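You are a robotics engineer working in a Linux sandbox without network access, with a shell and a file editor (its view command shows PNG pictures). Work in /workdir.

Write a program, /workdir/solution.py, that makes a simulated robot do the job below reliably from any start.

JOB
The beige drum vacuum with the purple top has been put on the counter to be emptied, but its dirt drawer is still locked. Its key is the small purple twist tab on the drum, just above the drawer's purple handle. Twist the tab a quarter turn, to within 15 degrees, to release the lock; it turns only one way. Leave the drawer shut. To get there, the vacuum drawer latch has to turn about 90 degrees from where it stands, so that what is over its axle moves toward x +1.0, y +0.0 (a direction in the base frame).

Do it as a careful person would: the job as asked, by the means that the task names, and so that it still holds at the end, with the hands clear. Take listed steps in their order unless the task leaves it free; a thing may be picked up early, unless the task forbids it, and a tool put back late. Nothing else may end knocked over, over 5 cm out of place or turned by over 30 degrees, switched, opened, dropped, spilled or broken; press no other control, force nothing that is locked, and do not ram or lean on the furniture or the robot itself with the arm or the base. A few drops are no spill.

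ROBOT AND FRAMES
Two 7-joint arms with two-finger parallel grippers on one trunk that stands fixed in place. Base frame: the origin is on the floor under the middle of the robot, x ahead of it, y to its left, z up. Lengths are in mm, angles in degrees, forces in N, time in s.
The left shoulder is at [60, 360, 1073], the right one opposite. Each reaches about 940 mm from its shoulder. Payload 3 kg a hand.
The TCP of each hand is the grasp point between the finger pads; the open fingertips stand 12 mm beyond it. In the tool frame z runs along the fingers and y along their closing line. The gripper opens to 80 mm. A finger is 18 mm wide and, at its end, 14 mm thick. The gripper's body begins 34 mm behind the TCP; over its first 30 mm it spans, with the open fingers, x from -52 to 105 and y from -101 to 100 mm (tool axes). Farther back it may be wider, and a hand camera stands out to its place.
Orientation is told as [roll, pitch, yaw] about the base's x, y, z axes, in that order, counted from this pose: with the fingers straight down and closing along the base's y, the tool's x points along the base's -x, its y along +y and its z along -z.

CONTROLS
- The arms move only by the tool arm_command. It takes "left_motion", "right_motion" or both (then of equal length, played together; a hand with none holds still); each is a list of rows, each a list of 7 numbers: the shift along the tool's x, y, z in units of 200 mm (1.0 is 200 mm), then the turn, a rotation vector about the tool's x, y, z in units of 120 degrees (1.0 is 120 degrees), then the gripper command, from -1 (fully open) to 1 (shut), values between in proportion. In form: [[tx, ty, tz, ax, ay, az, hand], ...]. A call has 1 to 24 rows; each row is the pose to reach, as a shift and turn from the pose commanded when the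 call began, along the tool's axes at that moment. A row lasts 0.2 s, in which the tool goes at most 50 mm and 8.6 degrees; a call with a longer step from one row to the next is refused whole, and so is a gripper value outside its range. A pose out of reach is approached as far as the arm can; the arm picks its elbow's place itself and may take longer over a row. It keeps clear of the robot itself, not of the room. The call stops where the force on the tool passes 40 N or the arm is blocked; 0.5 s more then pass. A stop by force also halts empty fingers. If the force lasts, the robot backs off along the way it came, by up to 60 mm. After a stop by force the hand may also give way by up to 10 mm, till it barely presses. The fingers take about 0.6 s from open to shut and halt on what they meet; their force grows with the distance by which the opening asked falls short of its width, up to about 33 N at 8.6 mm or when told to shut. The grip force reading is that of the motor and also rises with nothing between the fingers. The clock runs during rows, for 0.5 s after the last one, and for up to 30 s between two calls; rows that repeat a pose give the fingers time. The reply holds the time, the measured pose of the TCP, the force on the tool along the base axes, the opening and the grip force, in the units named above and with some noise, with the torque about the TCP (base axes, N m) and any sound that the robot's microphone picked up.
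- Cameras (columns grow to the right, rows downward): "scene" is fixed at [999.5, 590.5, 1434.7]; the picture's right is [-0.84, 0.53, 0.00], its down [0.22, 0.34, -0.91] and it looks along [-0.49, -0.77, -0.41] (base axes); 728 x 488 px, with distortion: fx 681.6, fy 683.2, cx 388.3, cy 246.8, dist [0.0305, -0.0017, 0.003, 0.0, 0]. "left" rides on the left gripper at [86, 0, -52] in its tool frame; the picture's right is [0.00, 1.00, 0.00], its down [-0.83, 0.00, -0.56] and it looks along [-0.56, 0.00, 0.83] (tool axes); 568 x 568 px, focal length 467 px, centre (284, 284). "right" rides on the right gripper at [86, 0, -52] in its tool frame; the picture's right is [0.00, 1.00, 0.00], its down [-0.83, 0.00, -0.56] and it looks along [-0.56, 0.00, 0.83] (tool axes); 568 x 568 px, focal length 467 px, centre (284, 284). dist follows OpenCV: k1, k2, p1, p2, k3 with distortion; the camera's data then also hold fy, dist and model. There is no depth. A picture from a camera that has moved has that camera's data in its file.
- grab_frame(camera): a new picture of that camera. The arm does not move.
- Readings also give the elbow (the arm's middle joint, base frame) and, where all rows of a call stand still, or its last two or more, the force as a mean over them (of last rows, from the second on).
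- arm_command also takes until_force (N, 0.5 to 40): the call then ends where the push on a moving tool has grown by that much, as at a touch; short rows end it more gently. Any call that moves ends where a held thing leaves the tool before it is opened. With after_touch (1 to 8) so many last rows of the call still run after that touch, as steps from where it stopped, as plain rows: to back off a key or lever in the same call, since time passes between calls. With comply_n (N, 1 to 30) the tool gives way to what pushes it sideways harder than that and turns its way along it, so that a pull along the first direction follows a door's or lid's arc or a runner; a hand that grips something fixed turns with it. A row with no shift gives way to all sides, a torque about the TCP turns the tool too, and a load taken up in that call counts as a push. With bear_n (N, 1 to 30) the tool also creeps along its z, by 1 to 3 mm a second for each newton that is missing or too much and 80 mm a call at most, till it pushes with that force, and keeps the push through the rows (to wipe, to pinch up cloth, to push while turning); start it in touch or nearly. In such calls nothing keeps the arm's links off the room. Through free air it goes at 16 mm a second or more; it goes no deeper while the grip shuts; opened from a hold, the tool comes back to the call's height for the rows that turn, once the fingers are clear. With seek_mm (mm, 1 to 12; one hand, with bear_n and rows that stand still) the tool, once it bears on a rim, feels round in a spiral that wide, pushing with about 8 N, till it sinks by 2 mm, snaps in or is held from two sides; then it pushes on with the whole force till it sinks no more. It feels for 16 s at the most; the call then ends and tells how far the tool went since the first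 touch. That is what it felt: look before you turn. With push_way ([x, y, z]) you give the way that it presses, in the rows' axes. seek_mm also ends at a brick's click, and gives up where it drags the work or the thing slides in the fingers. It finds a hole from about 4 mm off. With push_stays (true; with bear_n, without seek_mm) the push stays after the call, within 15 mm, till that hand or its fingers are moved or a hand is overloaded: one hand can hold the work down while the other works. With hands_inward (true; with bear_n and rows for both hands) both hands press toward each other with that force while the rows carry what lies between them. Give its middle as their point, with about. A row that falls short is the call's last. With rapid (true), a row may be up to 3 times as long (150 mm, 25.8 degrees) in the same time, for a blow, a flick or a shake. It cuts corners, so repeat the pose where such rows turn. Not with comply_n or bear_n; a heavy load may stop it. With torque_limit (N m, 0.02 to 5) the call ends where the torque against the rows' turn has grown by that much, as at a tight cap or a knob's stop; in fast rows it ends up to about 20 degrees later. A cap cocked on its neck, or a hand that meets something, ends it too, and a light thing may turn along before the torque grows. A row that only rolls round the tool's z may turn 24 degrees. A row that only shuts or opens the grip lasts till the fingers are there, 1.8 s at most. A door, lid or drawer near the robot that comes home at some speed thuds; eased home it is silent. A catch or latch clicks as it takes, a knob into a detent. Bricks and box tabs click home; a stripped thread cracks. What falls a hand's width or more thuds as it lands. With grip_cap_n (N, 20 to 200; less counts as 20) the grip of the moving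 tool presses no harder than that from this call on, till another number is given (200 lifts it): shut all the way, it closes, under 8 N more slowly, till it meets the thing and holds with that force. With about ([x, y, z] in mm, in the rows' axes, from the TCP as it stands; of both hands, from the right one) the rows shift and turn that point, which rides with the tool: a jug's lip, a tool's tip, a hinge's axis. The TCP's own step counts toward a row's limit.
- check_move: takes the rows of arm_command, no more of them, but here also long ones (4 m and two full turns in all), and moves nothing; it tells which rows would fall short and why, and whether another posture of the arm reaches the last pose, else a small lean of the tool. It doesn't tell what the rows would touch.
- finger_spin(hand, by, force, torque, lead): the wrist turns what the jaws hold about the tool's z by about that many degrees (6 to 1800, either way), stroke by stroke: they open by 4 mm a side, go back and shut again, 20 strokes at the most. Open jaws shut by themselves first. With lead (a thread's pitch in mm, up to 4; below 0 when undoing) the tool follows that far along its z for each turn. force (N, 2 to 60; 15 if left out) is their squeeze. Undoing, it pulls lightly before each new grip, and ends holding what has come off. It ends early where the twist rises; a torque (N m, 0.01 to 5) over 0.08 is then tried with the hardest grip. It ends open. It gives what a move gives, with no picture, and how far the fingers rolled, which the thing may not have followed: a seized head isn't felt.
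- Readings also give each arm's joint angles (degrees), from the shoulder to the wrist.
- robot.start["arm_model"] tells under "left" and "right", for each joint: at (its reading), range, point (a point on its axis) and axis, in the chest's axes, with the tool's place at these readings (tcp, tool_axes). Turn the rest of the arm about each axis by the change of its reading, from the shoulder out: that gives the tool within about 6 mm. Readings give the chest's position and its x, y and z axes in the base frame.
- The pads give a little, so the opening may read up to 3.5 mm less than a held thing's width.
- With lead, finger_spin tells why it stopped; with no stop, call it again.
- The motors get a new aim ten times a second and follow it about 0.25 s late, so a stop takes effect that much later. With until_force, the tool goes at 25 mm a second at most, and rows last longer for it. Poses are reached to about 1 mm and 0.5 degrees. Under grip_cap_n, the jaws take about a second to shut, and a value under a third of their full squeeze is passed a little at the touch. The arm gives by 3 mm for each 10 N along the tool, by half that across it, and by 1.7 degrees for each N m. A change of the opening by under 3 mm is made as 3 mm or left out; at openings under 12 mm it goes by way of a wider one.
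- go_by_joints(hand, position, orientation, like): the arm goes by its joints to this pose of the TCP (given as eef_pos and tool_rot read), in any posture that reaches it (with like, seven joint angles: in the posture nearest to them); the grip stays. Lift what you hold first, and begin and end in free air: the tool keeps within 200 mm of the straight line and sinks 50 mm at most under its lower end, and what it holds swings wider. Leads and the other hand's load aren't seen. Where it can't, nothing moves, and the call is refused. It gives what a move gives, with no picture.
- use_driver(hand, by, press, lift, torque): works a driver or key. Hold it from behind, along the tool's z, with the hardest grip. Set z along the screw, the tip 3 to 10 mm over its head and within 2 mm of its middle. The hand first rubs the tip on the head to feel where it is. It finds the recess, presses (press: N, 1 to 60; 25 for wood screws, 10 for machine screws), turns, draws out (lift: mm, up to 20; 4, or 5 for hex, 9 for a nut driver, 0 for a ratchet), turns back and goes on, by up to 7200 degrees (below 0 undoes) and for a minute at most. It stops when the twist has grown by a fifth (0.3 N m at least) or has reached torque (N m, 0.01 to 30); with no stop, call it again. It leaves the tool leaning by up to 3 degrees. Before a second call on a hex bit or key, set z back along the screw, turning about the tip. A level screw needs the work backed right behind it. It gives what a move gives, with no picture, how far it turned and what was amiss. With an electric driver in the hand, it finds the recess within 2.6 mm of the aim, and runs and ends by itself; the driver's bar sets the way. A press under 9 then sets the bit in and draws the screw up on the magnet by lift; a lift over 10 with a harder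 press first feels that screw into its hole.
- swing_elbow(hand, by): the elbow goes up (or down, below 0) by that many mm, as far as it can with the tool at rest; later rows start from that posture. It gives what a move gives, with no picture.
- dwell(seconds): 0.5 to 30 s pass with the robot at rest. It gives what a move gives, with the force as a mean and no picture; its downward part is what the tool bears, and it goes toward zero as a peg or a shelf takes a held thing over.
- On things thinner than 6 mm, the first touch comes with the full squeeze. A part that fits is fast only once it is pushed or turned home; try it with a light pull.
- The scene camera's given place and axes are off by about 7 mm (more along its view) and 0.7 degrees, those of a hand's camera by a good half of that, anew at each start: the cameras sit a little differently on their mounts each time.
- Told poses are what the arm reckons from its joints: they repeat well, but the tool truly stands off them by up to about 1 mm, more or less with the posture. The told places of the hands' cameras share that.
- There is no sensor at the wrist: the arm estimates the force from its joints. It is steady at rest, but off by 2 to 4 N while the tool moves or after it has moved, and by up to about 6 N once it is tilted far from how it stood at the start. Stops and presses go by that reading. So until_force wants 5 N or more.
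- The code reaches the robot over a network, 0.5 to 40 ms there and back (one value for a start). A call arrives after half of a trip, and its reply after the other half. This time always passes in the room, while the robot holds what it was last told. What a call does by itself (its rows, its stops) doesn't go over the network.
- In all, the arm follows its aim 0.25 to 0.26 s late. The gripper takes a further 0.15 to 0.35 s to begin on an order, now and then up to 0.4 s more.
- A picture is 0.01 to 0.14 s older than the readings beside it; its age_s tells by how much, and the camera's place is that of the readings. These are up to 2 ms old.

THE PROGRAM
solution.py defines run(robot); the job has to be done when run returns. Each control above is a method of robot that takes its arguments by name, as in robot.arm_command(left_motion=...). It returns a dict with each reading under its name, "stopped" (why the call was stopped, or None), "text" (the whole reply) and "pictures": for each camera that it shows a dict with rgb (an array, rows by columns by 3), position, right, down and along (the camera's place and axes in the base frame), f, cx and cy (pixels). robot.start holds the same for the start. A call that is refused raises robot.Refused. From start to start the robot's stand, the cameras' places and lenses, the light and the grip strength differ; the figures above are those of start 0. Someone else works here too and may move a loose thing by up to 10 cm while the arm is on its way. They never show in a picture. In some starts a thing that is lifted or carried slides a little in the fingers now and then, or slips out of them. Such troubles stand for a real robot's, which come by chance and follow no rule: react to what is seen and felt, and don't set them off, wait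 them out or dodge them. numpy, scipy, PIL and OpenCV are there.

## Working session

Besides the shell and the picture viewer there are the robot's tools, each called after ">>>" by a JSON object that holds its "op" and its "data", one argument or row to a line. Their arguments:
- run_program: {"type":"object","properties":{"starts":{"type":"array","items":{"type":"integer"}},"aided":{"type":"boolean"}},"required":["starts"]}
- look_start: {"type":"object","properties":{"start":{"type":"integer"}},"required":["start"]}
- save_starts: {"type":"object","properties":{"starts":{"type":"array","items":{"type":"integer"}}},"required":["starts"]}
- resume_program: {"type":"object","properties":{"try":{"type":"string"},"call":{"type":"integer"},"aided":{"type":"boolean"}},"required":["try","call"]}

Start 0 reads:
t: 0.0
left_eef_pos: [598.0, 270.1, 1163.9]
left_tool_rot: [0.0, 0.1, 0.0]
left_ft_force: [0.0, 0.0, 0.0]
left_torque: [0.0, 0.0, 0.0]
left_grip_width: 79.9
left_gripper_force: 0.0
left_joint angles: [3.8, -3.1, 5.5, 108.4, 0.3, 74.7, 9.2]
left_elbow: [124.0, 347.9, 1392.9]
right_eef_pos: [615.5, -283.9, 1160.6]
right_tool_rot: [0.0, 0.0, 0.0]
right_ft_force: [0.0, 0.0, 0.0]
right_torque: [0.0, 0.0, 0.0]
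right_grip_width: 79.9
right_gripper_force: 0.0
right_joint angles: [4.7, -0.4, 3.1, 105.7, 0.0, 74.7, 7.8]
right_elbow: [140.1, -349.0, 1390.1]
chest position: [-0.1, -0.0, 1073.0]
chest axes: [[1.0, 0.0, 0.0], [0.0, 1.0, 0.0], [0.0, 0.0, 1.0]]
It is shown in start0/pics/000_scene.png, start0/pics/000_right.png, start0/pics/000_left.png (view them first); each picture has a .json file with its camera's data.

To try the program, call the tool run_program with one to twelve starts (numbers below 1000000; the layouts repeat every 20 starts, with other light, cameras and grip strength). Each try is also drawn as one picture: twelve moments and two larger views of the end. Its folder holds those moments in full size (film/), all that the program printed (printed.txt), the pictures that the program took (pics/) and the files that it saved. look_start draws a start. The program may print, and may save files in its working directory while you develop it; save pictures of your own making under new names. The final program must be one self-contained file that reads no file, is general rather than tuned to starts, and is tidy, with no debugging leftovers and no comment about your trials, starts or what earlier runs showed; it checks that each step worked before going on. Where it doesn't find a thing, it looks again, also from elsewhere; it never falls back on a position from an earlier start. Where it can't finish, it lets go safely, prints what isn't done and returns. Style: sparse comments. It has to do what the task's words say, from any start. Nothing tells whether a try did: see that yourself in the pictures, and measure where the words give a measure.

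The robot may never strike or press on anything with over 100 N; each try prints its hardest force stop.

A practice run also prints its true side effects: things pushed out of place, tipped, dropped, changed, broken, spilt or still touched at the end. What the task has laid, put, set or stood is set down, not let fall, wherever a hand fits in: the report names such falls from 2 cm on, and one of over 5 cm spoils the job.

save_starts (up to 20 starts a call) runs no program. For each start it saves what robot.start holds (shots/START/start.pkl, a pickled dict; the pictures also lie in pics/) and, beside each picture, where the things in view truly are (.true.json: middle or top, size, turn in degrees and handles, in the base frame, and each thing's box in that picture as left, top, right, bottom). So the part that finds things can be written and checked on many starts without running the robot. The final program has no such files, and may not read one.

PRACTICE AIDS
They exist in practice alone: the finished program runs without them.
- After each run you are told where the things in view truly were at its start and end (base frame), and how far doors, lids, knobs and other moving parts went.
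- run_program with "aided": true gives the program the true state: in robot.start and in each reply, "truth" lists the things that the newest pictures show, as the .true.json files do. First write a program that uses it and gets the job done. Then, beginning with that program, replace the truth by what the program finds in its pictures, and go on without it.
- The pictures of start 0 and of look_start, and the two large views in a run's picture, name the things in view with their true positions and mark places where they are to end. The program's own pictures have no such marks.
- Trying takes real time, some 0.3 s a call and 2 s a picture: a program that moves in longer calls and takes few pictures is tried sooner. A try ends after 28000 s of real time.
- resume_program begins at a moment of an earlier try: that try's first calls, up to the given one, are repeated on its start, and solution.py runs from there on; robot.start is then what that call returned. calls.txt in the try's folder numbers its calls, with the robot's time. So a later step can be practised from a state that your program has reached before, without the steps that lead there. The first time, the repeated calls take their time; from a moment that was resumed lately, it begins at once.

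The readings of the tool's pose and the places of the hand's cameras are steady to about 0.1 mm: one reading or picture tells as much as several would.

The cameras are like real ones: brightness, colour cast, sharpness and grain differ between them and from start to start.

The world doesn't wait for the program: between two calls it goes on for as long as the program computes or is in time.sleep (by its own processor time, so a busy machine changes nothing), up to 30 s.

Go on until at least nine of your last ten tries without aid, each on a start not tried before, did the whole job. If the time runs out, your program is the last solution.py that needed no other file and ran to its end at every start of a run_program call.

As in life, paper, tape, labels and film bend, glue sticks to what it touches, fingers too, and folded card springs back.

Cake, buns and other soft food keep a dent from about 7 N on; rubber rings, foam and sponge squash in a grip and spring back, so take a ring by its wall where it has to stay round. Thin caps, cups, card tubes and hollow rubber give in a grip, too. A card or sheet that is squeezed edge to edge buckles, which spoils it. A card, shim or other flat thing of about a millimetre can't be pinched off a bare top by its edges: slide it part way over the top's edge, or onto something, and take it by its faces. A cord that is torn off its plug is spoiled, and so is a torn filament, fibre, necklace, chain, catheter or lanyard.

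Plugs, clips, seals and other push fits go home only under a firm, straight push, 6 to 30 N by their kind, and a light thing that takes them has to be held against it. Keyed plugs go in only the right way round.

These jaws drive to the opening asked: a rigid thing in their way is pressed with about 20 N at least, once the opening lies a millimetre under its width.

```bash
cd /workdir; ls -laR . | head -50; cat start0/pics/*.json; nproc; free -g; python -c "import cv2, scipy, numpy; print(cv2.__version__, scipy.__version__, numpy.__version__)"
```

```text
.:
total 16
drwxr-xr-x  4 agent agent 4096 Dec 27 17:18 .
drwxr-xr-x 22 root  root  4096 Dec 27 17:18 ..
drwxr-xr-x  2 agent agent 4096 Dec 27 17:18 pics
drwxr-xr-x  3 agent agent 4096 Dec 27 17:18 start0

./pics:
total 8
drwxr-xr-x 2 agent agent 4096 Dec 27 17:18 .
drwxr-xr-x 4 agent agent 4096 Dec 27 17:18 ..

./start0:
total 12
drwxr-xr-x 3 agent agent 4096 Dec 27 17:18 .
drwxr-xr-x 4 agent agent 4096 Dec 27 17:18 ..
drwxr-xr-x 2 agent agent 4096 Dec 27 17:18 pics

./start0/pics:
total 1252
drwxr-xr-x 2 agent agent   4096 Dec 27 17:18 .
drwxr-xr-x 3 agent agent   4096 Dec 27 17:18 ..
-rw-r--r-- 1 agent agent    194 Jan  1  1970 000_left.json
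-rw-r--r-- 1 agent agent 334454 Jan  1  1970 000_left.png
-rw-r--r-- 1 agent agent    195 Jan  1  1970 000_right.json
-rw-r--r-- 1 agent agent 459658 Jan  1  1970 000_right.png
-rw-r--r-- 1 agent agent    269 Jan  1  1970 000_scene.json
-rw-r--r-- 1 agent agent 459965 Jan  1  1970 000_scene.png
{"position": [511.2, 270.7, 1216.3], "right": [0.0008, 1.0, -0.0001], "down": [0.8279, -0.0006, 0.5609], "along": [0.5609, -0.0005, -0.8279], "f": 467.1, "cx": 284.0, "cy": 284.0, "age_s": 0.09}{"position": [529.9, -284.5, 1213.1], "right": [0.0002, 1.0, -0.0008], "down": [0.8276, 0.0002, 0.5614], "along": [0.5614, -0.0008, -0.8276], "f": 467.1, "cx": 284.0, "cy": 284.0, "age_s": 0.084}{"position": [999.5, 590.5, 1434.7], "right": [-0.8449, 0.5349, 0.0], "down": [0.2179, 0.3442, -0.9132], "along": [-0.4885, -0.7716, -0.4074], "f": 681.6, "cx": 388.3, "cy": 246.8, "fy": 683.2, "dist": [0.0305, -0.0017, 0.003, 0.0, 0], "model": "radial", "age_s": 0.08}2
               total        used        free      shared  buff/cache   available
Mem:               3           0           3           0           0           3
Swap:              0           0           0
4.12.0 1.16.1 2.3.5
```

View /workdir/start0/pics/000_scene.png

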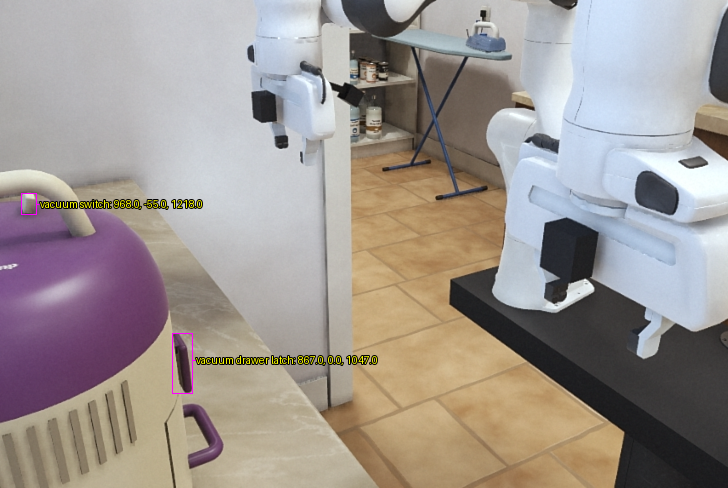

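View /workdir/start0/pics/000_right.png

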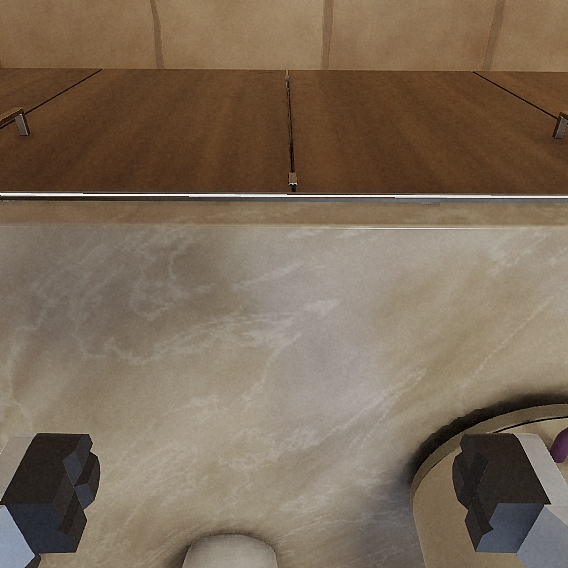

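View /workdir/start0/pics/000_left.png

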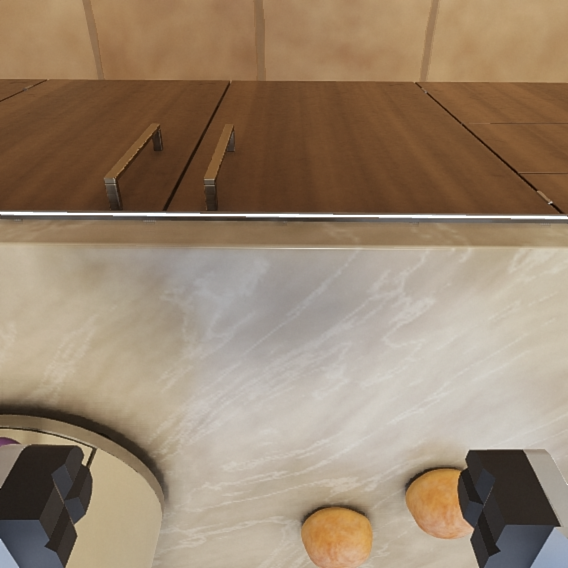

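>>> {"op": "save_starts", "data": {
  "starts": [0,1,2,3,4,5,6,7,8,9,10,11,12,13,14,15,16,17,18,19]
}}

```text
shots/0: start.pkl, pics/000_scene.true.json, pics/000_right.true.json, pics/000_left.true.json
shots/1: start.pkl, pics/000_scene.true.json, pics/000_right.true.json, pics/000_left.true.json
shots/2: start.pkl, pics/000_scene.true.json, pics/000_right.true.json, pics/000_left.true.json
shots/3: start.pkl, pics/000_scene.true.json, pics/000_right.true.json, pics/000_left.true.json
shots/4: start.pkl, pics/000_scene.true.json, pics/000_right.true.json, pics/000_left.true.json
shots/5: start.pkl, pics/000_scene.true.json, pics/000_right.true.json, pics/000_left.true.json
shots/6: start.pkl, pics/000_scene.true.json, pics/000_right.true.json, pics/000_left.true.json
shots/7: start.pkl, pics/000_scene.true.json, pics/000_right.true.json, pics/000_left.true.json
shots/8: start.pkl, pics/000_scene.true.json, pics/000_right.true.json, pics/000_left.true.json
shots/9: start.pkl, pics/000_scene.true.json, pics/000_right.true.json, pics/000_left.true.json
shots/10: start.pkl, pics/000_scene.true.json, pics/000_right.true.json, pics/000_left.true.json
shots/11: start.pkl, pics/000_scene.true.json, pics/000_right.true.json, pics/000_left.true.json
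shots/12: start.pkl, pics/000_scene.true.json, pics/000_right.true.json, pics/000_left.true.json
shots/13: start.pkl, pics/000_scene.true.json, pics/000_right.true.json, pics/000_left.true.json
shots/14: start.pkl, pics/000_scene.true.json, pics/000_right.true.json, pics/000_left.true.json
shots/15: start.pkl, pics/000_scene.true.json, pics/000_right.true.json, pics/000_left.true.json
shots/16: start.pkl, pics/000_scene.true.json, pics/000_right.true.json, pics/000_left.true.json
shots/17: start.pkl, pics/000_scene.true.json, pics/000_right.true.json, pics/000_left.true.json
shots/18: start.pkl, pics/000_scene.true.json, pics/000_right.true.json, pics/000_left.true.json
shots/19: start.pkl, pics/000_scene.true.json, pics/000_right.true.json, pics/000_left.true.json
```

```bash
cd /workdir; cat shots/0/pics/*.true.json; echo; python -c "
import pickle
s=pickle.load(open('shots/0/start.pkl','rb'))
for k,v in s.items():
    if k=='pictures':
        for c,p in v.items(): print(c,{a:(b if a!='rgb' else b.shape) for a,b in p.items()})
    else: print(k,':',v)
"
python - <<'E'
import json,pickle
for i in range(20):
    s=pickle.load(open(f'/workdir/shots/{i}/start.pkl','rb'))
    print(i, s['left_eef_pos'], s['right_eef_pos'], s['pictures']['scene']['position'], s['pictures']['scene']['along'], s.get('chest position'))
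    seen={}
    for c in ['scene','left','right']:
        t=json.load(open(f'/workdir/shots/{i}/pics/000_{c}.true.json'))
        print('   ',c,t)
E
```

```text
{"time_s": 0.0, "things": [{"name": "vacuum drawer latch", "centre": [867.0, 0.0, 1047.0], "handles": [[865.0, 0.0, 1027.0]], "moves": "turns", "axis": [0.0, 1.0, 0.0], "pivot": [869.0, 0.0, 1071.0], "now": -0.0, "shut_open": [0.0, 100.0]}, {"name": "vacuum switch", "centre": [968.0, -55.0, 1218.0], "handles": [[966.0, -55.0, 1222.0]], "moves": "turns", "axis": [0.0, 1.0, 0.0], "pivot": [970.0, -55.0, 1210.0], "now": -0.0, "shut_open": [0.0, 36.0]}]}{"time_s": 0.0, "things": [{"name": "vacuum drawer latch", "centre": [867.0, 0.0, 1047.0], "handles": [[865.0, 0.0, 1027.0]], "moves": "turns", "axis": [0.0, 1.0, 0.0], "pivot": [869.0, 0.0, 1071.0], "now": -0.0, "shut_open": [0.0, 100.0]}, {"name": "vacuum switch", "centre": [968.0, -55.0, 1218.0], "handles": [[966.0, -55.0, 1222.0]], "moves": "turns", "axis": [0.0, 1.0, 0.0], "pivot": [970.0, -55.0, 1210.0], "now": -0.0, "shut_open": [0.0, 36.0]}]}{"time_s": 0.0, "things": [{"name": "vacuum drawer latch", "centre": [867.0, 0.0, 1047.0], "handles": [[865.0, 0.0, 1027.0]], "moves": "turns", "axis": [0.0, 1.0, 0.0], "pivot": [869.0, 0.0, 1071.0], "now": -0.0, "shut_open": [0.0, 100.0], "box": [172, 333, 192, 393]}, {"name": "vacuum switch", "centre": [968.0, -55.0, 1218.0], "handles": [[966.0, -55.0, 1222.0]], "moves": "turns", "axis": [0.0, 1.0, 0.0], "pivot": [970.0, -55.0, 1210.0], "now": -0.0, "shut_open": [0.0, 36.0], "box": [21, 193, 36, 214]}]}
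stopped : None
text : t: 0.0
left_eef_pos: [598.0, 270.1, 1163.9]
left_tool_rot: [0.0, 0.1, 0.0]
left_ft_force: [0.0, 0.0, 0.0]
left_torque: [0.0, 0.0, 0.0]
left_grip_width: 79.9
left_gripper_force: 0.0
left_joint angles: [3.8, -3.1, 5.5, 108.4, 0.3, 74.7, 9.2]
left_elbow: [124.0, 347.9, 1392.9]
right_eef_pos: [615.5, -283.9, 1160.6]
right_tool_rot: [0.0, 0.0, 0.0]
right_ft_force: [0.0, 0.0, 0.0]
right_torque: [0.0, 0.0, 0.0]
right_grip_width: 79.9
right_gripper_force: 0.0
right_joint angles: [4.7, -0.4, 3.1, 105.7, 0.0, 74.7, 7.8]
right_elbow: [140.1, -349.0, 1390.1]
chest position: [-0.1, -0.0, 1073.0]
chest axes: [[1.0, 0.0, 0.0], [0.0, 1.0, 0.0], [0.0, 0.0, 1.0]]
t : 0.0
left_eef_pos : [598.0, 270.1, 1163.9]
left_tool_rot : [0.0, 0.1, 0.0]
left_ft_force : [0.0, 0.0, 0.0]
left_torque : [0.0, 0.0, 0.0]
left_grip_width : 79.9
left_gripper_force : 0.0
left_joint angles : [3.8, -3.1, 5.5, 108.4, 0.3, 74.7, 9.2]
left_elbow : [124.0, 347.9, 1392.9]
right_eef_pos : [615.5, -283.9, 1160.6]
right_tool_rot : [0.0, 0.0, 0.0]
right_ft_force : [0.0, 0.0, 0.0]
right_torque : [0.0, 0.0, 0.0]
right_grip_width : 79.9
right_gripper_force : 0.0
right_joint angles : [4.7, -0.4, 3.1, 105.7, 0.0, 74.7, 7.8]
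right_elbow : [140.1, -349.0, 1390.1]
chest position : [-0.1, -0.0, 1073.0]
chest axes : [[1.0, 0.0, 0.0], [0.0, 1.0, 0.0], [0.0, 0.0, 1.0]]
scene {'position': array([ 999.5,  590.5, 1434.7]), 'right': array([-0.8449,  0.5349,  0.    ]), 'down': array([ 0.2179,  0.3442, -0.9132]), 'along': array([-0.4885, -0.7716, -0.4074]), 'f': 681.6, 'cx': 388.3, 'cy': 246.8, 'fy': 683.2, 'dist': array([ 0.0305, -0.0017,  0.003 ,  0.    ,  0.    ]), 'model': 'radial', 'age_s': 0.08, 'rgb': (488, 728, 3)}
right {'position': array([ 529.9, -284.5, 1213.1]), 'right': array([ 2.e-04,  1.e+00, -8.e-04]), 'down': array([8.276e-01, 2.000e-04, 5.614e-01]), 'along': array([ 5.614e-01, -8.000e-04, -8.276e-01]), 'f': 467.1, 'cx': 284.0, 'cy': 284.0, 'age_s': 0.084, 'rgb': (568, 568, 3)}
left {'position': array([ 511.2,  270.7, 1216.3]), 'right': array([ 8.e-04,  1.e+00, -1.e-04]), 'down': array([ 8.279e-01, -6.000e-04,  5.609e-01]), 'along': array([ 5.609e-01, -5.000e-04, -8.279e-01]), 'f': 467.1, 'cx': 284.0, 'cy': 284.0, 'age_s': 0.09, 'rgb': (568, 568, 3)}
arm_model : {'left': {'at': [3.83, -3.09, 5.51, 108.41, 0.29, 74.73, 9.22], 'range': [[-164.0, 164.0], [-99.0, 99.0], [-164.0, 164.0], [6.0, 174.0], [-164.0, 164.0], [-33.0, 179.0], [-209.0, 119.0]], 'point': [[60.0, 360.0, 0.0], [60.0, 360.0, 0.0], [43.0, 361.1, 315.5], [124.3, 347.7, 320.0], [511.3, 284.2, 298.0], [511.3, 284.2, 298.0], [598.0, 270.1, 190.9]], 'axis': [[0.0, 0.0, -1.0], [0.0669, 0.9978, 0.0], [0.0537, -0.0036, -0.9986], [0.1623, 0.9867, 0.0052], [-0.9518, 0.1551, 0.2644], [0.1609, 0.987, 0.0002], [0.001, -0.0004, 1.0]], 'slides': [False, False, False, False, False, False, False], 'tcp': [597.9, 270.1, 90.9], 'tool_axes': [[-1.0, 0.0008, 0.001], [0.0008, 1.0, 0.0004], [-0.001, 0.0004, -1.0]]}, 'right': {'at': [4.68, -0.36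, 3.11, 105.7, 0.02, 74.66, 7.79], 'range': [[-164.0, 164.0], [-99.0, 99.0], [-164.0, 164.0], [6.0, 174.0], [-164.0, 164.0], [-33.0, 179.0], [-209.0, 119.0]], 'point': [[60.0, -360.0, 0.0], [60.0, -360.0, 0.0], [58.0, -360.2, 316.0], [139.7, -349.0, 316.5], [528.3, -295.8, 294.6], [528.3, -295.8, 294.6], [615.5, -283.9, 187.6]], 'axis': [[0.0, 0.0, 1.0], [-0.0816, 0.9967, 0.0], [-0.0063, -0.0005, 1.0], [-0.1355, 0.9908, -0.0003], [0.9555, 0.1306, -0.2644], [-0.1354, 0.9908, 0.0], [0.0001, 0.0, -1.0]], 'slides': [False, False, False, False, False, False, False], 'tcp': [615.5, -283.9, 87.6], 'tool_axes': [[-1.0, 0.0002, -0.0001], [0.0002, 1.0, 0.0], [0.0001, 0.0, -1.0]]}}
0 [598.0, 270.1, 1163.9] [615.5, -283.9, 1160.6] [ 999.5  590.5 1434.7] [-0.4885 -0.7716 -0.4074] [-0.1, -0.0, 1073.0]
    scene {'time_s': 0.0, 'things': [{'name': 'vacuum drawer latch', 'centre': [867.0, 0.0, 1047.0], 'handles': [[865.0, 0.0, 1027.0]], 'moves': 'turns', 'axis': [0.0, 1.0, 0.0], 'pivot': [869.0, 0.0, 1071.0], 'now': -0.0, 'shut_open': [0.0, 100.0], 'box': [172, 333, 192, 393]}, {'name': 'vacuum switch', 'centre': [968.0, -55.0, 1218.0], 'handles': [[966.0, -55.0, 1222.0]], 'moves': 'turns', 'axis': [0.0, 1.0, 0.0], 'pivot': [970.0, -55.0, 1210.0], 'now': -0.0, 'shut_open': [0.0, 36.0], 'box': [21, 193, 36, 214]}]}
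    left {'time_s': 0.0, 'things': [{'name': 'vacuum drawer latch', 'centre': [867.0, 0.0, 1047.0], 'handles': [[865.0, 0.0, 1027.0]], 'moves': 'turns', 'axis': [0.0, 1.0, 0.0], 'pivot': [869.0, 0.0, 1071.0], 'now': -0.0, 'shut_open': [0.0, 100.0]}, {'name': 'vacuum switch', 'centre': [968.0, -55.0, 1218.0], 'handles': [[966.0, -55.0, 1222.0]], 'moves': 'turns', 'axis': [0.0, 1.0, 0.0], 'pivot': [970.0, -55.0, 1210.0], 'now': -0.0, 'shut_open': [0.0, 36.0]}]}
    right {'time_s': 0.0, 'things': [{'name': 'vacuum drawer latch', 'centre': [867.0, 0.0, 1047.0], 'handles': [[865.0, 0.0, 1027.0]], 'moves': 'turns', 'axis': [0.0, 1.0, 0.0], 'pivot': [869.0, 0.0, 1071.0], 'now': -0.0, 'shut_open': [0.0, 100.0]}, {'name': 'vacuum switch', 'centre': [968.0, -55.0, 1218.0], 'handles': [[966.0, -55.0, 1222.0]], 'moves': 'turns', 'axis': [0.0, 1.0, 0.0], 'pivot': [970.0, -55.0, 1210.0], 'now': -0.0, 'shut_open': [0.0, 36.0]}]}
1 [610.8, 158.0, 1238.2] [556.1, -240.0, 1202.6] [ 899.1  545.4 1294.8] [-0.3885 -0.8962 -0.2142] [-0.0, -0.1, 1073.1]
    scene {'time_s': 0.0, 'things': [{'name': 'vacuum drawer latch', 'centre': [817.0, -50.0, 1047.0], 'handles': [[815.0, -50.0, 1027.0]], 'moves': 'turns', 'axis': [0.0, 1.0, 0.0], 'pivot': [819.0, -50.0, 1071.0], 'now': -0.0, 'shut_open': [0.0, 100.0], 'box': [198, 359, 218, 428]}, {'name': 'vacuum switch', 'centre': [918.0, -105.0, 1218.0], 'handles': [[916.0, -105.0, 1222.0]], 'moves': 'turns', 'axis': [0.0, 1.0, 0.0], 'pivot': [920.0, -105.0, 1210.0], 'now': -0.0, 'shut_open': [0.0, 36.0], 'box': [58, 192, 72, 214]}, {'name': 'drum vacuum', 'centre': [960.0, -50.0, 1078.0], 'size': [270.0, 270.0, 387.0], 'yaw': -90.0, 'tilt': 0, 'foot_top_z': [885.0, 1272.0], 'handles': [[960.0, -30.0, 1260.0]], 'box': [-5, 148, 201, 511]}, {'name': 'vacuum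 dirt drawer', 'centre': [897.0, -50.0, 974.0], 'handles': [[800.0, -50.0, 960.0]], 'moves': 'slides', 'axis': [-1.0, 0.0, 0.0], 'now': 0.0, 'shut_open': [0.0, 200.0], 'box': [172, 402, 249, 508]}]}
    left {'time_s': 0.0, 'things': [{'name': 'vacuum drawer latch', 'centre': [817.0, -50.0, 1047.0], 'handles': [[815.0, -50.0, 1027.0]], 'moves': 'turns', 'axis': [0.0, 1.0, 0.0], 'pivot': [819.0, -50.0, 1071.0], 'now': -0.0, 'shut_open': [0.0, 100.0], 'box': [0, 389, 55, 453]}, {'name': 'vacuum switch', 'centre': [918.0, -105.0, 1218.0], 'handles': [[916.0, -105.0, 1222.0]], 'moves': 'turns', 'axis': [0.0, 1.0, 0.0], 'pivot': [920.0, -105.0, 1210.0], 'now': -0.0, 'shut_open': [0.0, 36.0]}, {'name': 'drum vacuum', 'centre': [960.0, -50.0, 1078.0], 'size': [270.0, 270.0, 387.0], 'yaw': -90.0, 'tilt': 0, 'foot_top_z': [885.0, 1272.0], 'handles': [[960.0, -30.0, 1260.0]], 'box': [0, 316, 223, 568]}, {'name': 'vacuum dirt drawer', 'centre': [897.0, -50.0, 974.0], 'handles': [[800.0, -50.0, 960.0]], 'moves': 'slides', 'axis': [-1.0, 0.0, 0.0], 'now': 0.0, 'shut_open': [0.0, 200.0], 'box': [0, 323, 165, 449]}]}
    right {'time_s': 0.0, 'things': [{'name': 'vacuum drawer latch', 'centre': [817.0, -50.0, 1047.0], 'handles': [[815.0, -50.0, 1027.0]], 'moves': 'turns', 'axis': [0.0, 1.0, 0.0], 'pivot': [819.0, -50.0, 1071.0], 'now': -0.0, 'shut_open': [0.0, 100.0]}, {'name': 'vacuum switch', 'centre': [918.0, -105.0, 1218.0], 'handles': [[916.0, -105.0, 1222.0]], 'moves': 'turns', 'axis': [0.0, 1.0, 0.0], 'pivot': [920.0, -105.0, 1210.0], 'now': -0.0, 'shut_open': [0.0, 36.0]}, {'name': 'drum vacuum', 'centre': [960.0, -50.0, 1078.0], 'size': [270.0, 270.0, 387.0], 'yaw': -90.0, 'tilt': 0, 'foot_top_z': [885.0, 1272.0], 'handles': [[960.0, -30.0, 1260.0]], 'box': [332, 376, 568, 568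]}, {'name': 'vacuum dirt drawer', 'centre': [897.0, -50.0, 974.0], 'handles': [[800.0, -50.0, 960.0]], 'moves': 'slides', 'axis': [-1.0, 0.0, 0.0], 'now': 0.0, 'shut_open': [0.0, 200.0], 'box': [388, 388, 568, 526]}]}
2 [491.8, 200.7, 1258.9] [595.1, -287.4, 1192.1] [ 945.7  597.3 1354.2] [-0.4962 -0.8151 -0.2989] [-0.0, 0.0, 1072.9]
    scene {'time_s': 0.0, 'things': [{'name': 'vacuum drawer latch', 'centre': [817.0, 0.0, 1047.0], 'handles': [[815.0, 0.0, 1027.0]], 'moves': 'turns', 'axis': [0.0, 1.0, 0.0], 'pivot': [819.0, 0.0, 1071.0], 'now': -0.0, 'shut_open': [0.0, 100.0], 'box': [167, 351, 186, 417]}, {'name': 'vacuum switch', 'centre': [918.0, -55.0, 1218.0], 'handles': [[916.0, -55.0, 1222.0]], 'moves': 'turns', 'axis': [0.0, 1.0, 0.0], 'pivot': [920.0, -55.0, 1210.0], 'now': -0.0, 'shut_open': [0.0, 36.0], 'box': [12, 194, 27, 217]}]}
    left {'time_s': 0.0, 'things': [{'name': 'vacuum drawer latch', 'centre': [817.0, 0.0, 1047.0], 'handles': [[815.0, 0.0, 1027.0]], 'moves': 'turns', 'axis': [0.0, 1.0, 0.0], 'pivot': [819.0, 0.0, 1071.0], 'now': -0.0, 'shut_open': [0.0, 100.0]}, {'name': 'vacuum switch', 'centre': [918.0, -55.0, 1218.0], 'handles': [[916.0, -55.0, 1222.0]], 'moves': 'turns', 'axis': [0.0, 1.0, 0.0], 'pivot': [920.0, -55.0, 1210.0], 'now': -0.0, 'shut_open': [0.0, 36.0]}]}
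    right {'time_s': 0.0, 'things': [{'name': 'vacuum drawer latch', 'centre': [817.0, 0.0, 1047.0], 'handles': [[815.0, 0.0, 1027.0]], 'moves': 'turns', 'axis': [0.0, 1.0, 0.0], 'pivot': [819.0, 0.0, 1071.0], 'now': -0.0, 'shut_open': [0.0, 100.0]}, {'name': 'vacuum switch', 'centre': [918.0, -55.0, 1218.0], 'handles': [[916.0, -55.0, 1222.0]], 'moves': 'turns', 'axis': [0.0, 1.0, 0.0], 'pivot': [920.0, -55.0, 1210.0], 'now': -0.0, 'shut_open': [0.0, 36.0]}]}
3 [551.4, 291.4, 1177.3] [471.6, -253.0, 1261.5] [1054.4 -632.4 1399.8] [-0.576   0.7432 -0.3405] [-0.0, 0.1, 1072.8]
    scene {'time_s': 0.0, 'things': [{'name': 'vacuum drawer latch', 'centre': [867.0, 0.0, 1047.0], 'handles': [[865.0, 0.0, 1027.0]], 'moves': 'turns', 'axis': [0.0, 1.0, 0.0], 'pivot': [869.0, 0.0, 1071.0], 'now': -0.0, 'shut_open': [0.0, 100.0], 'box': [618, 331, 636, 389]}]}
    left {'time_s': 0.0, 'things': [{'name': 'vacuum drawer latch', 'centre': [867.0, 0.0, 1047.0], 'handles': [[865.0, 0.0, 1027.0]], 'moves': 'turns', 'axis': [0.0, 1.0, 0.0], 'pivot': [869.0, 0.0, 1071.0], 'now': -0.0, 'shut_open': [0.0, 100.0]}]}
    right {'time_s': 0.0, 'things': [{'name': 'vacuum drawer latch', 'centre': [867.0, 0.0, 1047.0], 'handles': [[865.0, 0.0, 1027.0]], 'moves': 'turns', 'axis': [0.0, 1.0, 0.0], 'pivot': [869.0, 0.0, 1071.0], 'now': -0.0, 'shut_open': [0.0, 100.0]}]}
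4 [659.1, 210.9, 1220.2] [510.7, -241.3, 1231.3] [ 827.9 -665.6 1360.8] [-0.3178  0.897  -0.3071] [0.0, -0.1, 1073.2]
    scene {'time_s': 0.0, 'things': [{'name': 'vacuum drawer latch', 'centre': [818.0, -50.0, 1047.0], 'handles': [[815.0, -50.0, 1027.0]], 'moves': 'turns', 'axis': [0.0, 1.0, 0.0], 'pivot': [819.0, -50.0, 1071.0], 'now': -0.0, 'shut_open': [0.0, 100.0], 'box': [583, 333, 603, 399]}, {'name': 'vacuum switch', 'centre': [918.0, -105.0, 1218.0], 'handles': [[916.0, -105.0, 1222.0]], 'moves': 'turns', 'axis': [0.0, 1.0, 0.0], 'pivot': [920.0, -105.0, 1210.0], 'now': -0.0, 'shut_open': [0.0, 36.0], 'box': [741, 203, 759, 230]}, {'name': 'drum vacuum', 'centre': [960.0, -50.0, 1078.0], 'size': [270.0, 270.0, 387.0], 'yaw': -90.0, 'tilt': 0, 'foot_top_z': [885.0, 1272.0], 'handles': [[960.0, -30.0, 1260.0]], 'box': [585, 132, 782, 511]}, {'name': 'vacuum dirt drawer', 'centre': [897.0, -50.0, 974.0], 'handles': [[800.0, -50.0, 960.0]], 'moves': 'slides', 'axis': [-1.0, 0.0, 0.0], 'now': 0.0, 'shut_open': [0.0, 200.0], 'box': [554, 371, 636, 509]}]}
    left {'time_s': 0.0, 'things': [{'name': 'vacuum drawer latch', 'centre': [818.0, -50.0, 1047.0], 'handles': [[815.0, -50.0, 1027.0]], 'moves': 'turns', 'axis': [0.0, 1.0, 0.0], 'pivot': [819.0, -50.0, 1071.0], 'now': -0.0, 'shut_open': [0.0, 100.0]}, {'name': 'vacuum switch', 'centre': [918.0, -105.0, 1218.0], 'handles': [[916.0, -105.0, 1222.0]], 'moves': 'turns', 'axis': [0.0, 1.0, 0.0], 'pivot': [920.0, -105.0, 1210.0], 'now': -0.0, 'shut_open': [0.0, 36.0]}, {'name': 'drum vacuum', 'centre': [960.0, -50.0, 1078.0], 'size': [270.0, 270.0, 387.0], 'yaw': -90.0, 'tilt': 0, 'foot_top_z': [885.0, 1272.0], 'handles': [[960.0, -30.0, 1260.0]], 'box': [0, 282, 167, 568]}, {'name': 'vacuum dirt drawer', 'centre': [897.0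, -50.0, 974.0], 'handles': [[800.0, -50.0, 960.0]], 'moves': 'slides', 'axis': [-1.0, 0.0, 0.0], 'now': 0.0, 'shut_open': [0.0, 200.0], 'box': [0, 285, 92, 412]}]}
    right {'time_s': 0.0, 'things': [{'name': 'vacuum drawer latch', 'centre': [818.0, -50.0, 1047.0], 'handles': [[815.0, -50.0, 1027.0]], 'moves': 'turns', 'axis': [0.0, 1.0, 0.0], 'pivot': [819.0, -50.0, 1071.0], 'now': -0.0, 'shut_open': [0.0, 100.0]}, {'name': 'vacuum switch', 'centre': [918.0, -105.0, 1218.0], 'handles': [[916.0, -105.0, 1222.0]], 'moves': 'turns', 'axis': [0.0, 1.0, 0.0], 'pivot': [920.0, -105.0, 1210.0], 'now': -0.0, 'shut_open': [0.0, 36.0]}, {'name': 'drum vacuum', 'centre': [960.0, -50.0, 1078.0], 'size': [270.0, 270.0, 387.0], 'yaw': -90.0, 'tilt': 0, 'foot_top_z': [885.0, 1272.0], 'handles': [[960.0, -30.0, 1260.0]], 'box': [331, 383, 552, 568]}, {'name': 'vacuum dirt drawer', 'centre': [897.0, -50.0, 974.0], 'handles': [[800.0, -50.0, 960.0]], 'moves': 'slides', 'axis': [-1.0, 0.0, 0.0], 'now': 0.0, 'shut_open': [0.0, 200.0], 'box': [381, 394, 534, 520]}]}
5 [499.0, 200.0, 1255.9] [514.6, -180.7, 1178.7] [ 967.9  584.  1351.9] [-0.5257 -0.7967 -0.2982] [0.0, 0.1, 1073.0]
< truncated lines 66-86 >
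...1071.0], 'now': -0.0, 'shut_open': [0.0, 100.0], 'box': [170, 357, 187, 425]}, {'name': 'vacuum switch', 'centre': [918.0, -105.0, 1218.0], 'handles': [[916.0, -105.0, 1222.0]], 'moves': 'turns', 'axis': [0.0, 1.0, 0.0], 'pivot': [920.0, -105.0, 1210.0], 'now': -0.0, 'shut_open': [0.0, 36.0], 'box': [18, 193, 33, 214]}]}
    left {'time_s': 0.0, 'things': [{'name': 'vacuum drawer latch', 'centre': [817.0, -50.0, 1047.0], 'handles': [[815.0, -50.0, 1027.0]], 'moves': 'turns', 'axis': [0.0, 1.0, 0.0], 'pivot': [819.0, -50.0, 1071.0], 'now': -0.0, 'shut_open': [0.0, 100.0], 'box': [28, 553, 46, 568]}, {'name': 'vacuum switch', 'centre': [918.0, -105.0, 1218.0], 'handles': [[916.0, -105.0, 1222.0]], 'moves': 'turns', 'axis': [0.0, 1.0, 0.0], 'pivot': [920.0, -105.0, 1210.0], 'now': -0.0, 'shut_open': [0.0, 36.0]}]}
    right {'time_s': 0.0, 'things': [{'name': 'vacuum drawer latch', 'centre': [817.0, -50.0, 1047.0], 'handles': [[815.0, -50.0, 1027.0]], 'moves': 'turns', 'axis': [0.0, 1.0, 0.0], 'pivot': [819.0, -50.0, 1071.0], 'now': -0.0, 'shut_open': [0.0, 100.0]}, {'name': 'vacuum switch', 'centre': [918.0, -105.0, 1218.0], 'handles': [[916.0, -105.0, 1222.0]], 'moves': 'turns', 'axis': [0.0, 1.0, 0.0], 'pivot': [920.0, -105.0, 1210.0], 'now': -0.0, 'shut_open': [0.0, 36.0]}]}
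11 [553.4, 285.2, 1178.7] [584.8, -213.5, 1236.6] [ 854.2  651.8 1425.6] [-0.3395 -0.8658 -0.3675] [0.0, -0.1, 1073.1]
    scene {'time_s': 0.0, 'things': [{'name': 'vacuum drawer latch', 'centre': [817.0, 0.0, 1047.0], 'handles': [[815.0, 0.0, 1027.0]], 'moves': 'turns', 'axis': [0.0, 1.0, 0.0], 'pivot': [819.0, 0.0, 1071.0], 'now': -0.0, 'shut_open': [0.0, 100.0], 'box': [177, 343, 197, 403]}, {'name': 'vacuum switch', 'centre': [918.0, -55.0, 1218.0], 'handles': [[916.0, -55.0, 1222.0]], 'moves': 'turns', 'axis': [0.0, 1.0, 0.0], 'pivot': [920.0, -55.0, 1210.0], 'now': -0.0, 'shut_open': [0.0, 36.0], 'box': [49, 205, 60, 224]}]}
    left {'time_s': 0.0, 'things': [{'name': 'vacuum drawer latch', 'centre': [817.0, 0.0, 1047.0], 'handles': [[815.0, 0.0, 1027.0]], 'moves': 'turns', 'axis': [0.0, 1.0, 0.0], 'pivot': [819.0, 0.0, 1071.0], 'now': -0.0, 'shut_open': [0.0, 100.0]}, {'name': 'vacuum switch', 'centre': [918.0, -55.0, 1218.0], 'handles': [[916.0, -55.0, 1222.0]], 'moves': 'turns', 'axis': [0.0, 1.0, 0.0], 'pivot': [920.0, -55.0, 1210.0], 'now': -0.0, 'shut_open': [0.0, 36.0]}]}
    right {'time_s': 0.0, 'things': [{'name': 'vacuum drawer latch', 'centre': [817.0, 0.0, 1047.0], 'handles': [[815.0, 0.0, 1027.0]], 'moves': 'turns', 'axis': [0.0, 1.0, 0.0], 'pivot': [819.0, 0.0, 1071.0], 'now': -0.0, 'shut_open': [0.0, 100.0], 'box': [517, 419, 568, 456]}, {'name': 'vacuum switch', 'centre': [918.0, -55.0, 1218.0], 'handles': [[916.0, -55.0, 1222.0]], 'moves': 'turns', 'axis': [0.0, 1.0, 0.0], 'pivot': [920.0, -55.0, 1210.0], 'now': -0.0, 'shut_open': [0.0, 36.0]}]}
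12 [605.3, 297.0, 1194.1] [505.9, -170.1, 1213.8] [ 816.6 -647.  1311.3] [-0.2477  0.9412 -0.2295] [0.0, 0.2, 1073.0]
    scene {'time_s': 0.0, 'things': [{'name': 'vacuum drawer latch', 'centre': [867.0, 0.0, 1047.0], 'handles': [[865.0, 0.0, 1027.0]], 'moves': 'turns', 'axis': [0.0, 1.0, 0.0], 'pivot': [869.0, 0.0, 1071.0], 'now': -0.0, 'shut_open': [0.0, 100.0], 'box': [606, 326, 626, 390]}]}
    left {'time_s': 0.0, 'things': [{'name': 'vacuum drawer latch', 'centre': [867.0, 0.0, 1047.0], 'handles': [[865.0, 0.0, 1027.0]], 'moves': 'turns', 'axis': [0.0, 1.0, 0.0], 'pivot': [869.0, 0.0, 1071.0], 'now': -0.0, 'shut_open': [0.0, 100.0]}]}
    right {'time_s': 0.0, 'things': [{'name': 'vacuum drawer latch', 'centre': [867.0, 0.0, 1047.0], 'handles': [[865.0, 0.0, 1027.0]], 'moves': 'turns', 'axis': [0.0, 1.0, 0.0], 'pivot': [869.0, 0.0, 1071.0], 'now': -0.0, 'shut_open': [0.0, 100.0], 'box': [443, 523, 490, 568]}]}
13 [465.0, 139.0, 1258.5] [514.6, -298.5, 1184.2] [ 989.8 -674.3 1398.3] [-0.5291  0.7839 -0.325 ] [-0.0, -0.1, 1072.9]
    scene {'time_s': 0.0, 'things': [{'name': 'vacuum drawer latch', 'centre': [818.0, -50.0, 1047.0], 'handles': [[815.0, -50.0, 1027.0]], 'moves': 'turns', 'axis': [0.0, 1.0, 0.0], 'pivot': [819.0, -50.0, 1071.0], 'now': -0.0, 'shut_open': [0.0, 100.0], 'box': [588, 341, 604, 401]}, {'name': 'vacuum switch', 'centre': [918.0, -105.0, 1218.0], 'handles': [[916.0, -105.0, 1222.0]], 'moves': 'turns', 'axis': [0.0, 1.0, 0.0], 'pivot': [920.0, -105.0, 1210.0], 'now': -0.0, 'shut_open': [0.0, 36.0], 'box': [716, 229, 734, 256]}]}
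    left {'time_s': 0.0, 'things': [{'name': 'vacuum drawer latch', 'centre': [818.0, -50.0, 1047.0], 'handles': [[815.0, -50.0, 1027.0]], 'moves': 'turns', 'axis': [0.0, 1.0, 0.0], 'pivot': [819.0, -50.0, 1071.0], 'now': -0.0, 'shut_open': [0.0, 100.0], 'box': [85, 478, 115, 536]}, {'name': 'vacuum switch', 'centre': [918.0, -105.0, 1218.0], 'handles': [[916.0, -105.0, 1222.0]], 'moves': 'turns', 'axis': [0.0, 1.0, 0.0], 'pivot': [920.0, -105.0, 1210.0], 'now': -0.0, 'shut_open': [0.0, 36.0]}]}
    right {'time_s': 0.0, 'things': [{'name': 'vacuum drawer latch', 'centre': [818.0, -50.0, 1047.0], 'handles': [[815.0, -50.0, 1027.0]], 'moves': 'turns', 'axis': [0.0, 1.0, 0.0], 'pivot': [819.0, -50.0, 1071.0], 'now': -0.0, 'shut_open': [0.0, 100.0]}, {'name': 'vacuum switch', 'centre': [918.0, -105.0, 1218.0], 'handles': [[916.0, -105.0, 1222.0]], 'moves': 'turns', 'axis': [0.0, 1.0, 0.0], 'pivot': [920.0, -105.0, 1210.0], 'now': -0.0, 'shut_open': [0.0, 36.0]}]}
14 [536.9, 257.1, 1213.2] [626.6, -282.4, 1241.1] [1002.1 -622.2 1325.5] [-0.523   0.8174 -0.2415] [-0.0, -0.0, 1072.9]
    scene {'time_s': 0.0, 'things': [{'name': 'vacuum drawer latch', 'centre': [817.0, 0.0, 1047.0], 'handles': [[815.0, 0.0, 1027.0]], 'moves': 'turns', 'axis': [0.0, 1.0, 0.0], 'pivot': [819.0, 0.0, 1071.0], 'now': -0.0, 'shut_open': [0.0, 100.0], 'box': [558, 327, 571, 387]}, {'name': 'vacuum switch', 'centre': [918.0, -55.0, 1218.0], 'handles': [[916.0, -55.0, 1222.0]], 'moves': 'turns', 'axis': [0.0, 1.0, 0.0], 'pivot': [920.0, -55.0, 1210.0], 'now': -0.0, 'shut_open': [0.0, 36.0], 'box': [673, 197, 691, 221]}, {'name': 'vacuum hose inlet', 'centre': [990.0, -62.0, 1215.0], 'moves': 'turns', 'axis': [0.0, 0.0, 1.0], 'pivot': [990.0, -62.0, 1215.0], 'now': -0.0, 'shut_open': [-90.0, 90.0], 'box':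 [750, 210, 779, 235]}]}
    left {'time_s': 0.0, 'things': [{'name': 'vacuum drawer latch', 'centre': [817.0, 0.0, 1047.0], 'handles': [[815.0, 0.0, 1027.0]], 'moves': 'turns', 'axis': [0.0, 1.0, 0.0], 'pivot': [819.0, 0.0, 1071.0], 'now': -0.0, 'shut_open': [0.0, 100.0]}, {'name': 'vacuum switch', 'centre': [918.0, -55.0, 1218.0], 'handles': [[916.0, -55.0, 1222.0]], 'moves': 'turns', 'axis': [0.0, 1.0, 0.0], 'pivot': [920.0, -55.0, 1210.0], 'now': -0.0, 'shut_open': [0.0, 36.0]}, {'name': 'vacuum hose inlet', 'centre': [990.0, -62.0, 1215.0], 'moves': 'turns', 'axis': [0.0, 0.0, 1.0], 'pivot': [990.0, -62.0, 1215.0], 'now': -0.0, 'shut_open': [-90.0, 90.0]}]}
    right {'time_s': 0.0, 'things': [{'name': 'vacuum drawer latch', 'centre': [817.0, 0.0, 1047.0], 'handles': [[815.0, 0.0, 1027.0]], 'moves': 'turns', 'axis': [0.0, 1.0, 0.0], 'pivot': [819.0, 0.0, 1071.0], 'now': -0.0, 'shut_open': [0.0, 100.0]}, {'name': 'vacuum switch', 'centre': [918.0, -55.0, 1218.0], 'handles': [[916.0, -55.0, 1222.0]], 'moves': 'turns', 'axis': [0.0, 1.0, 0.0], 'pivot': [920.0, -55.0, 1210.0], 'now': -0.0, 'shut_open': [0.0, 36.0]}, {'name': 'vacuum hose inlet', 'centre': [990.0, -62.0, 1215.0], 'moves': 'turns', 'axis': [0.0, 0.0, 1.0], 'pivot': [990.0, -62.0, 1215.0], 'now': -0.0, 'shut_open': [-90.0, 90.0]}]}
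15 [643.7, 229.3, 1233.2] [546.9, -227.7, 1216.9] [ 982.4 -578.6 1299.4] [-0.5539  0.7978 -0.238 ] [0.0, 0.2, 1073.0]
    scene {'time_s': 0.0, 'things': [{'name': 'vacuum drawer latch', 'centre': [817.0, -50.0, 1047.0], 'handles': [[815.0, -50.0, 1027.0]], 'moves': 'turns', 'axis': [0.0, 1.0, 0.0], 'pivot': [819.0, -50.0, 1071.0], 'now': -0.0, 'shut_open': [0.0, 100.0], 'box': [572, 371, 589, 444]}, {'name': 'vacuum switch', 'centre': [918.0, -105.0, 1218.0], 'handles': [[916.0, -105.0, 1222.0]], 'moves': 'turns', 'axis': [0.0, 1.0, 0.0], 'pivot': [920.0, -105.0, 1210.0], 'now': -0.0, 'shut_open': [0.0, 36.0], 'box': [720, 211, 744, 242]}, {'name': 'drum vacuum', 'centre': [960.0, -50.0, 1078.0], 'size': [270.0, 270.0, 387.0], 'yaw': -90.0, 'tilt': 0, 'foot_top_z': [885.0, 1272.0], 'handles': [[960.0, -30.0, 1260.0]], 'box': [584, 137, 782, 511]}]}
    left {'time_s': 0.0, 'things': [{'name': 'vacuum drawer latch', 'centre': [817.0, -50.0, 1047.0], 'handles': [[815.0, -50.0, 1027.0]], 'moves': 'turns', 'axis': [0.0, 1.0, 0.0], 'pivot': [819.0, -50.0, 1071.0], 'now': -0.0, 'shut_open': [0.0, 100.0]}, {'name': 'vacuum switch', 'centre': [918.0, -105.0, 1218.0], 'handles': [[916.0, -105.0, 1222.0]], 'moves': 'turns', 'axis': [0.0, 1.0, 0.0], 'pivot': [920.0, -105.0, 1210.0], 'now': -0.0, 'shut_open': [0.0, 36.0]}, {'name': 'drum vacuum', 'centre': [960.0, -50.0, 1078.0], 'size': [270.0, 270.0, 387.0], 'yaw': -90.0, 'tilt': 0, 'foot_top_z': [885.0, 1272.0], 'handles': [[960.0, -30.0, 1260.0]], 'box': [0, 294, 164, 568]}]}
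    right {'time_s': 0.0, 'things': [{'name': 'vacuum drawer latch', 'centre': [817.0, -50.0, 1047.0], 'handles': [[815.0, -50.0, 1027.0]], 'moves': 'turns', 'axis': [0.0, 1.0, 0.0], 'pivot': [819.0, -50.0, 1071.0], 'now': -0.0, 'shut_open': [0.0, 100.0], 'box': [472, 456, 502, 523]}, {'name': 'vacuum switch', 'centre': [918.0, -105.0, 1218.0], 'handles': [[916.0, -105.0, 1222.0]], 'moves': 'turns', 'axis': [0.0, 1.0, 0.0], 'pivot': [920.0, -105.0, 1210.0], 'now': -0.0, 'shut_open': [0.0, 36.0]}, {'name': 'drum vacuum', 'centre': [960.0, -50.0, 1078.0], 'size': [270.0, 270.0, 387.0], 'yaw': -90.0, 'tilt': 0, 'foot_top_z': [885.0, 1272.0], 'handles': [[960.0, -30.0, 1260.0]], 'box': [319, 370, 568, 568]}]}
16 [486.5, 197.7, 1232.6] [606.1, -269.7, 1210.0] [ 130.5 -543.3 1298.9] [ 0.6678  0.724  -0.1727] [-0.0, 0.2, 1072.8]
    scene {'time_s': 0.0, 'things': [{'name': 'vacuum drawer latch', 'centre': [817.0, 0.0, 1047.0], 'handles': [[815.0, 0.0, 1027.0]], 'moves': 'turns', 'axis': [0.0, 1.0, 0.0], 'pivot': [819.0, 0.0, 1071.0], 'now': -0.0, 'shut_open': [0.0, 100.0], 'box': [481, 308, 503, 354]}]}
    left {'time_s': 0.0, 'things': [{'name': 'vacuum drawer latch', 'centre': [817.0, 0.0, 1047.0], 'handles': [[815.0, 0.0, 1027.0]], 'moves': 'turns', 'axis': [0.0, 1.0, 0.0], 'pivot': [819.0, 0.0, 1071.0], 'now': -0.0, 'shut_open': [0.0, 100.0], 'box': [73, 496, 93, 549]}]}
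    right {'time_s': 0.0, 'things': [{'name': 'vacuum drawer latch', 'centre': [817.0, 0.0, 1047.0], 'handles': [[815.0, 0.0, 1027.0]], 'moves': 'turns', 'axis': [0.0, 1.0, 0.0], 'pivot': [819.0, 0.0, 1071.0], 'now': -0.0, 'shut_open': [0.0, 100.0]}]}
17 [469.6, 123.8, 1225.1] [525.0, -223.5, 1184.3] [ 992.6  478.2 1412.8] [-0.5671 -0.7179 -0.4038] [-0.1, -0.1, 1073.3]
    scene {'time_s': 0.0, 'things': [{'name': 'vacuum drawer latch', 'centre': [818.0, -50.0, 1047.0], 'handles': [[815.0, -50.0, 1027.0]], 'moves': 'turns', 'axis': [0.0, 1.0, 0.0], 'pivot': [819.0, -50.0, 1071.0], 'now': -0.0, 'shut_open': [0.0, 100.0], 'box': [183, 355, 202, 418]}, {'name': 'vacuum switch', 'centre': [918.0, -105.0, 1218.0], 'handles': [[916.0, -105.0, 1222.0]], 'moves': 'turns', 'axis': [0.0, 1.0, 0.0], 'pivot': [920.0, -105.0, 1210.0], 'now': -0.0, 'shut_open': [0.0, 36.0], 'box': [2, 212, 20, 236]}]}
    left {'time_s': 0.0, 'things': [{'name': 'vacuum drawer latch', 'centre': [818.0, -50.0, 1047.0], 'handles': [[815.0, -50.0, 1027.0]], 'moves': 'turns', 'axis': [0.0, 1.0, 0.0], 'pivot': [819.0, -50.0, 1071.0], 'now': -0.0, 'shut_open': [0.0, 100.0], 'box': [73, 503, 124, 567]}, {'name': 'vacuum switch', 'centre': [918.0, -105.0, 1218.0], 'handles': [[916.0, -105.0, 1222.0]], 'moves': 'turns', 'axis': [0.0, 1.0, 0.0], 'pivot': [920.0, -105.0, 1210.0], 'now': -0.0, 'shut_open': [0.0, 36.0]}]}
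    right {'time_s': 0.0, 'things': [{'name': 'vacuum drawer latch', 'centre': [818.0, -50.0, 1047.0], 'handles': [[815.0, -50.0, 1027.0]], 'moves': 'turns', 'axis': [0.0, 1.0, 0.0], 'pivot': [819.0, -50.0, 1071.0], 'now': -0.0, 'shut_open': [0.0, 100.0], 'box': [469, 514, 528, 568]}, {'name': 'vacuum switch', 'centre': [918.0, -105.0, 1218.0], 'handles': [[916.0, -105.0, 1222.0]], 'moves': 'turns', 'axis': [0.0, 1.0, 0.0], 'pivot': [920.0, -105.0, 1210.0], 'now': -0.0, 'shut_open': [0.0, 36.0]}]}
18 [592.8, 272.6, 1183.4] [476.1, -202.3, 1206.1] [ 760.2 -646.2 1385. ] [-0.2321  0.9152 -0.3296] [0.1, -0.1, 1072.8]
    scene {'time_s': 0.0, 'things': [{'name': 'vacuum drawer latch', 'centre': [817.0, 0.0, 1047.0], 'handles': [[815.0, 0.0, 1027.0]], 'moves': 'turns', 'axis': [0.0, 1.0, 0.0], 'pivot': [819.0, 0.0, 1071.0], 'now': -0.0, 'shut_open': [0.0, 100.0], 'box': [587, 329, 607, 390]}]}
    left {'time_s': 0.0, 'things': [{'name': 'vacuum drawer latch', 'centre': [817.0, 0.0, 1047.0], 'handles': [[815.0, 0.0, 1027.0]], 'moves': 'turns', 'axis': [0.0, 1.0, 0.0], 'pivot': [819.0, 0.0, 1071.0], 'now': -0.0, 'shut_open': [0.0, 100.0]}]}
    right {'time_s': 0.0, 'things': [{'name': 'vacuum drawer latch', 'centre': [817.0, 0.0, 1047.0], 'handles': [[815.0, 0.0, 1027.0]], 'moves': 'turns', 'axis': [0.0, 1.0, 0.0], 'pivot': [819.0, 0.0, 1071.0], 'now': -0.0, 'shut_open': [0.0, 100.0], 'box': [487, 525, 540, 568]}]}
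19 [577.2, 283.7, 1198.4] [574.8, -239.4, 1219.5] [ 939.2  604.8 1438.8] [-0.4618 -0.791  -0.4012] [0.0, 0.3, 1073.0]
    scene {'time_s': 0.0, 'things': [{'name': 'vacuum drawer latch', 'centre': [817.0, 0.0, 1047.0], 'handles': [[815.0, 0.0, 1027.0]], 'moves': 'turns', 'axis': [0.0, 1.0, 0.0], 'pivot': [819.0, 0.0, 1071.0], 'now': -0.0, 'shut_open': [0.0, 100.0], 'box': [177, 338, 197, 396]}, {'name': 'vacuum switch', 'centre': [918.0, -55.0, 1218.0], 'handles': [[916.0, -55.0, 1222.0]], 'moves': 'turns', 'axis': [0.0, 1.0, 0.0], 'pivot': [920.0, -55.0, 1210.0], 'now': -0.0, 'shut_open': [0.0, 36.0], 'box': [31, 206, 46, 226]}]}
    left {'time_s': 0.0, 'things': [{'name': 'vacuum drawer latch', 'centre': [817.0, 0.0, 1047.0], 'handles': [[815.0, 0.0, 1027.0]], 'moves': 'turns', 'axis': [0.0, 1.0, 0.0], 'pivot': [819.0, 0.0, 1071.0], 'now': -0.0, 'shut_open': [0.0, 100.0]}, {'name': 'vacuum switch', 'centre': [918.0, -55.0, 1218.0], 'handles': [[916.0, -55.0, 1222.0]], 'moves': 'turns', 'axis': [0.0, 1.0, 0.0], 'pivot': [920.0, -55.0, 1210.0], 'now': -0.0, 'shut_open': [0.0, 36.0]}]}
    right {'time_s': 0.0, 'things': [{'name': 'vacuum drawer latch', 'centre': [817.0, 0.0, 1047.0], 'handles': [[815.0, 0.0, 1027.0]], 'moves': 'turns', 'axis': [0.0, 1.0, 0.0], 'pivot': [819.0, 0.0, 1071.0], 'now': -0.0, 'shut_open': [0.0, 100.0], 'box': [555, 439, 568, 464]}, {'name': 'vacuum switch', 'centre': [918.0, -55.0, 1218.0], 'handles': [[916.0, -55.0, 1222.0]], 'moves': 'turns', 'axis': [0.0, 1.0, 0.0], 'pivot': [920.0, -55.0, 1210.0], 'now': -0.0, 'shut_open': [0.0, 36.0]}]}
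```

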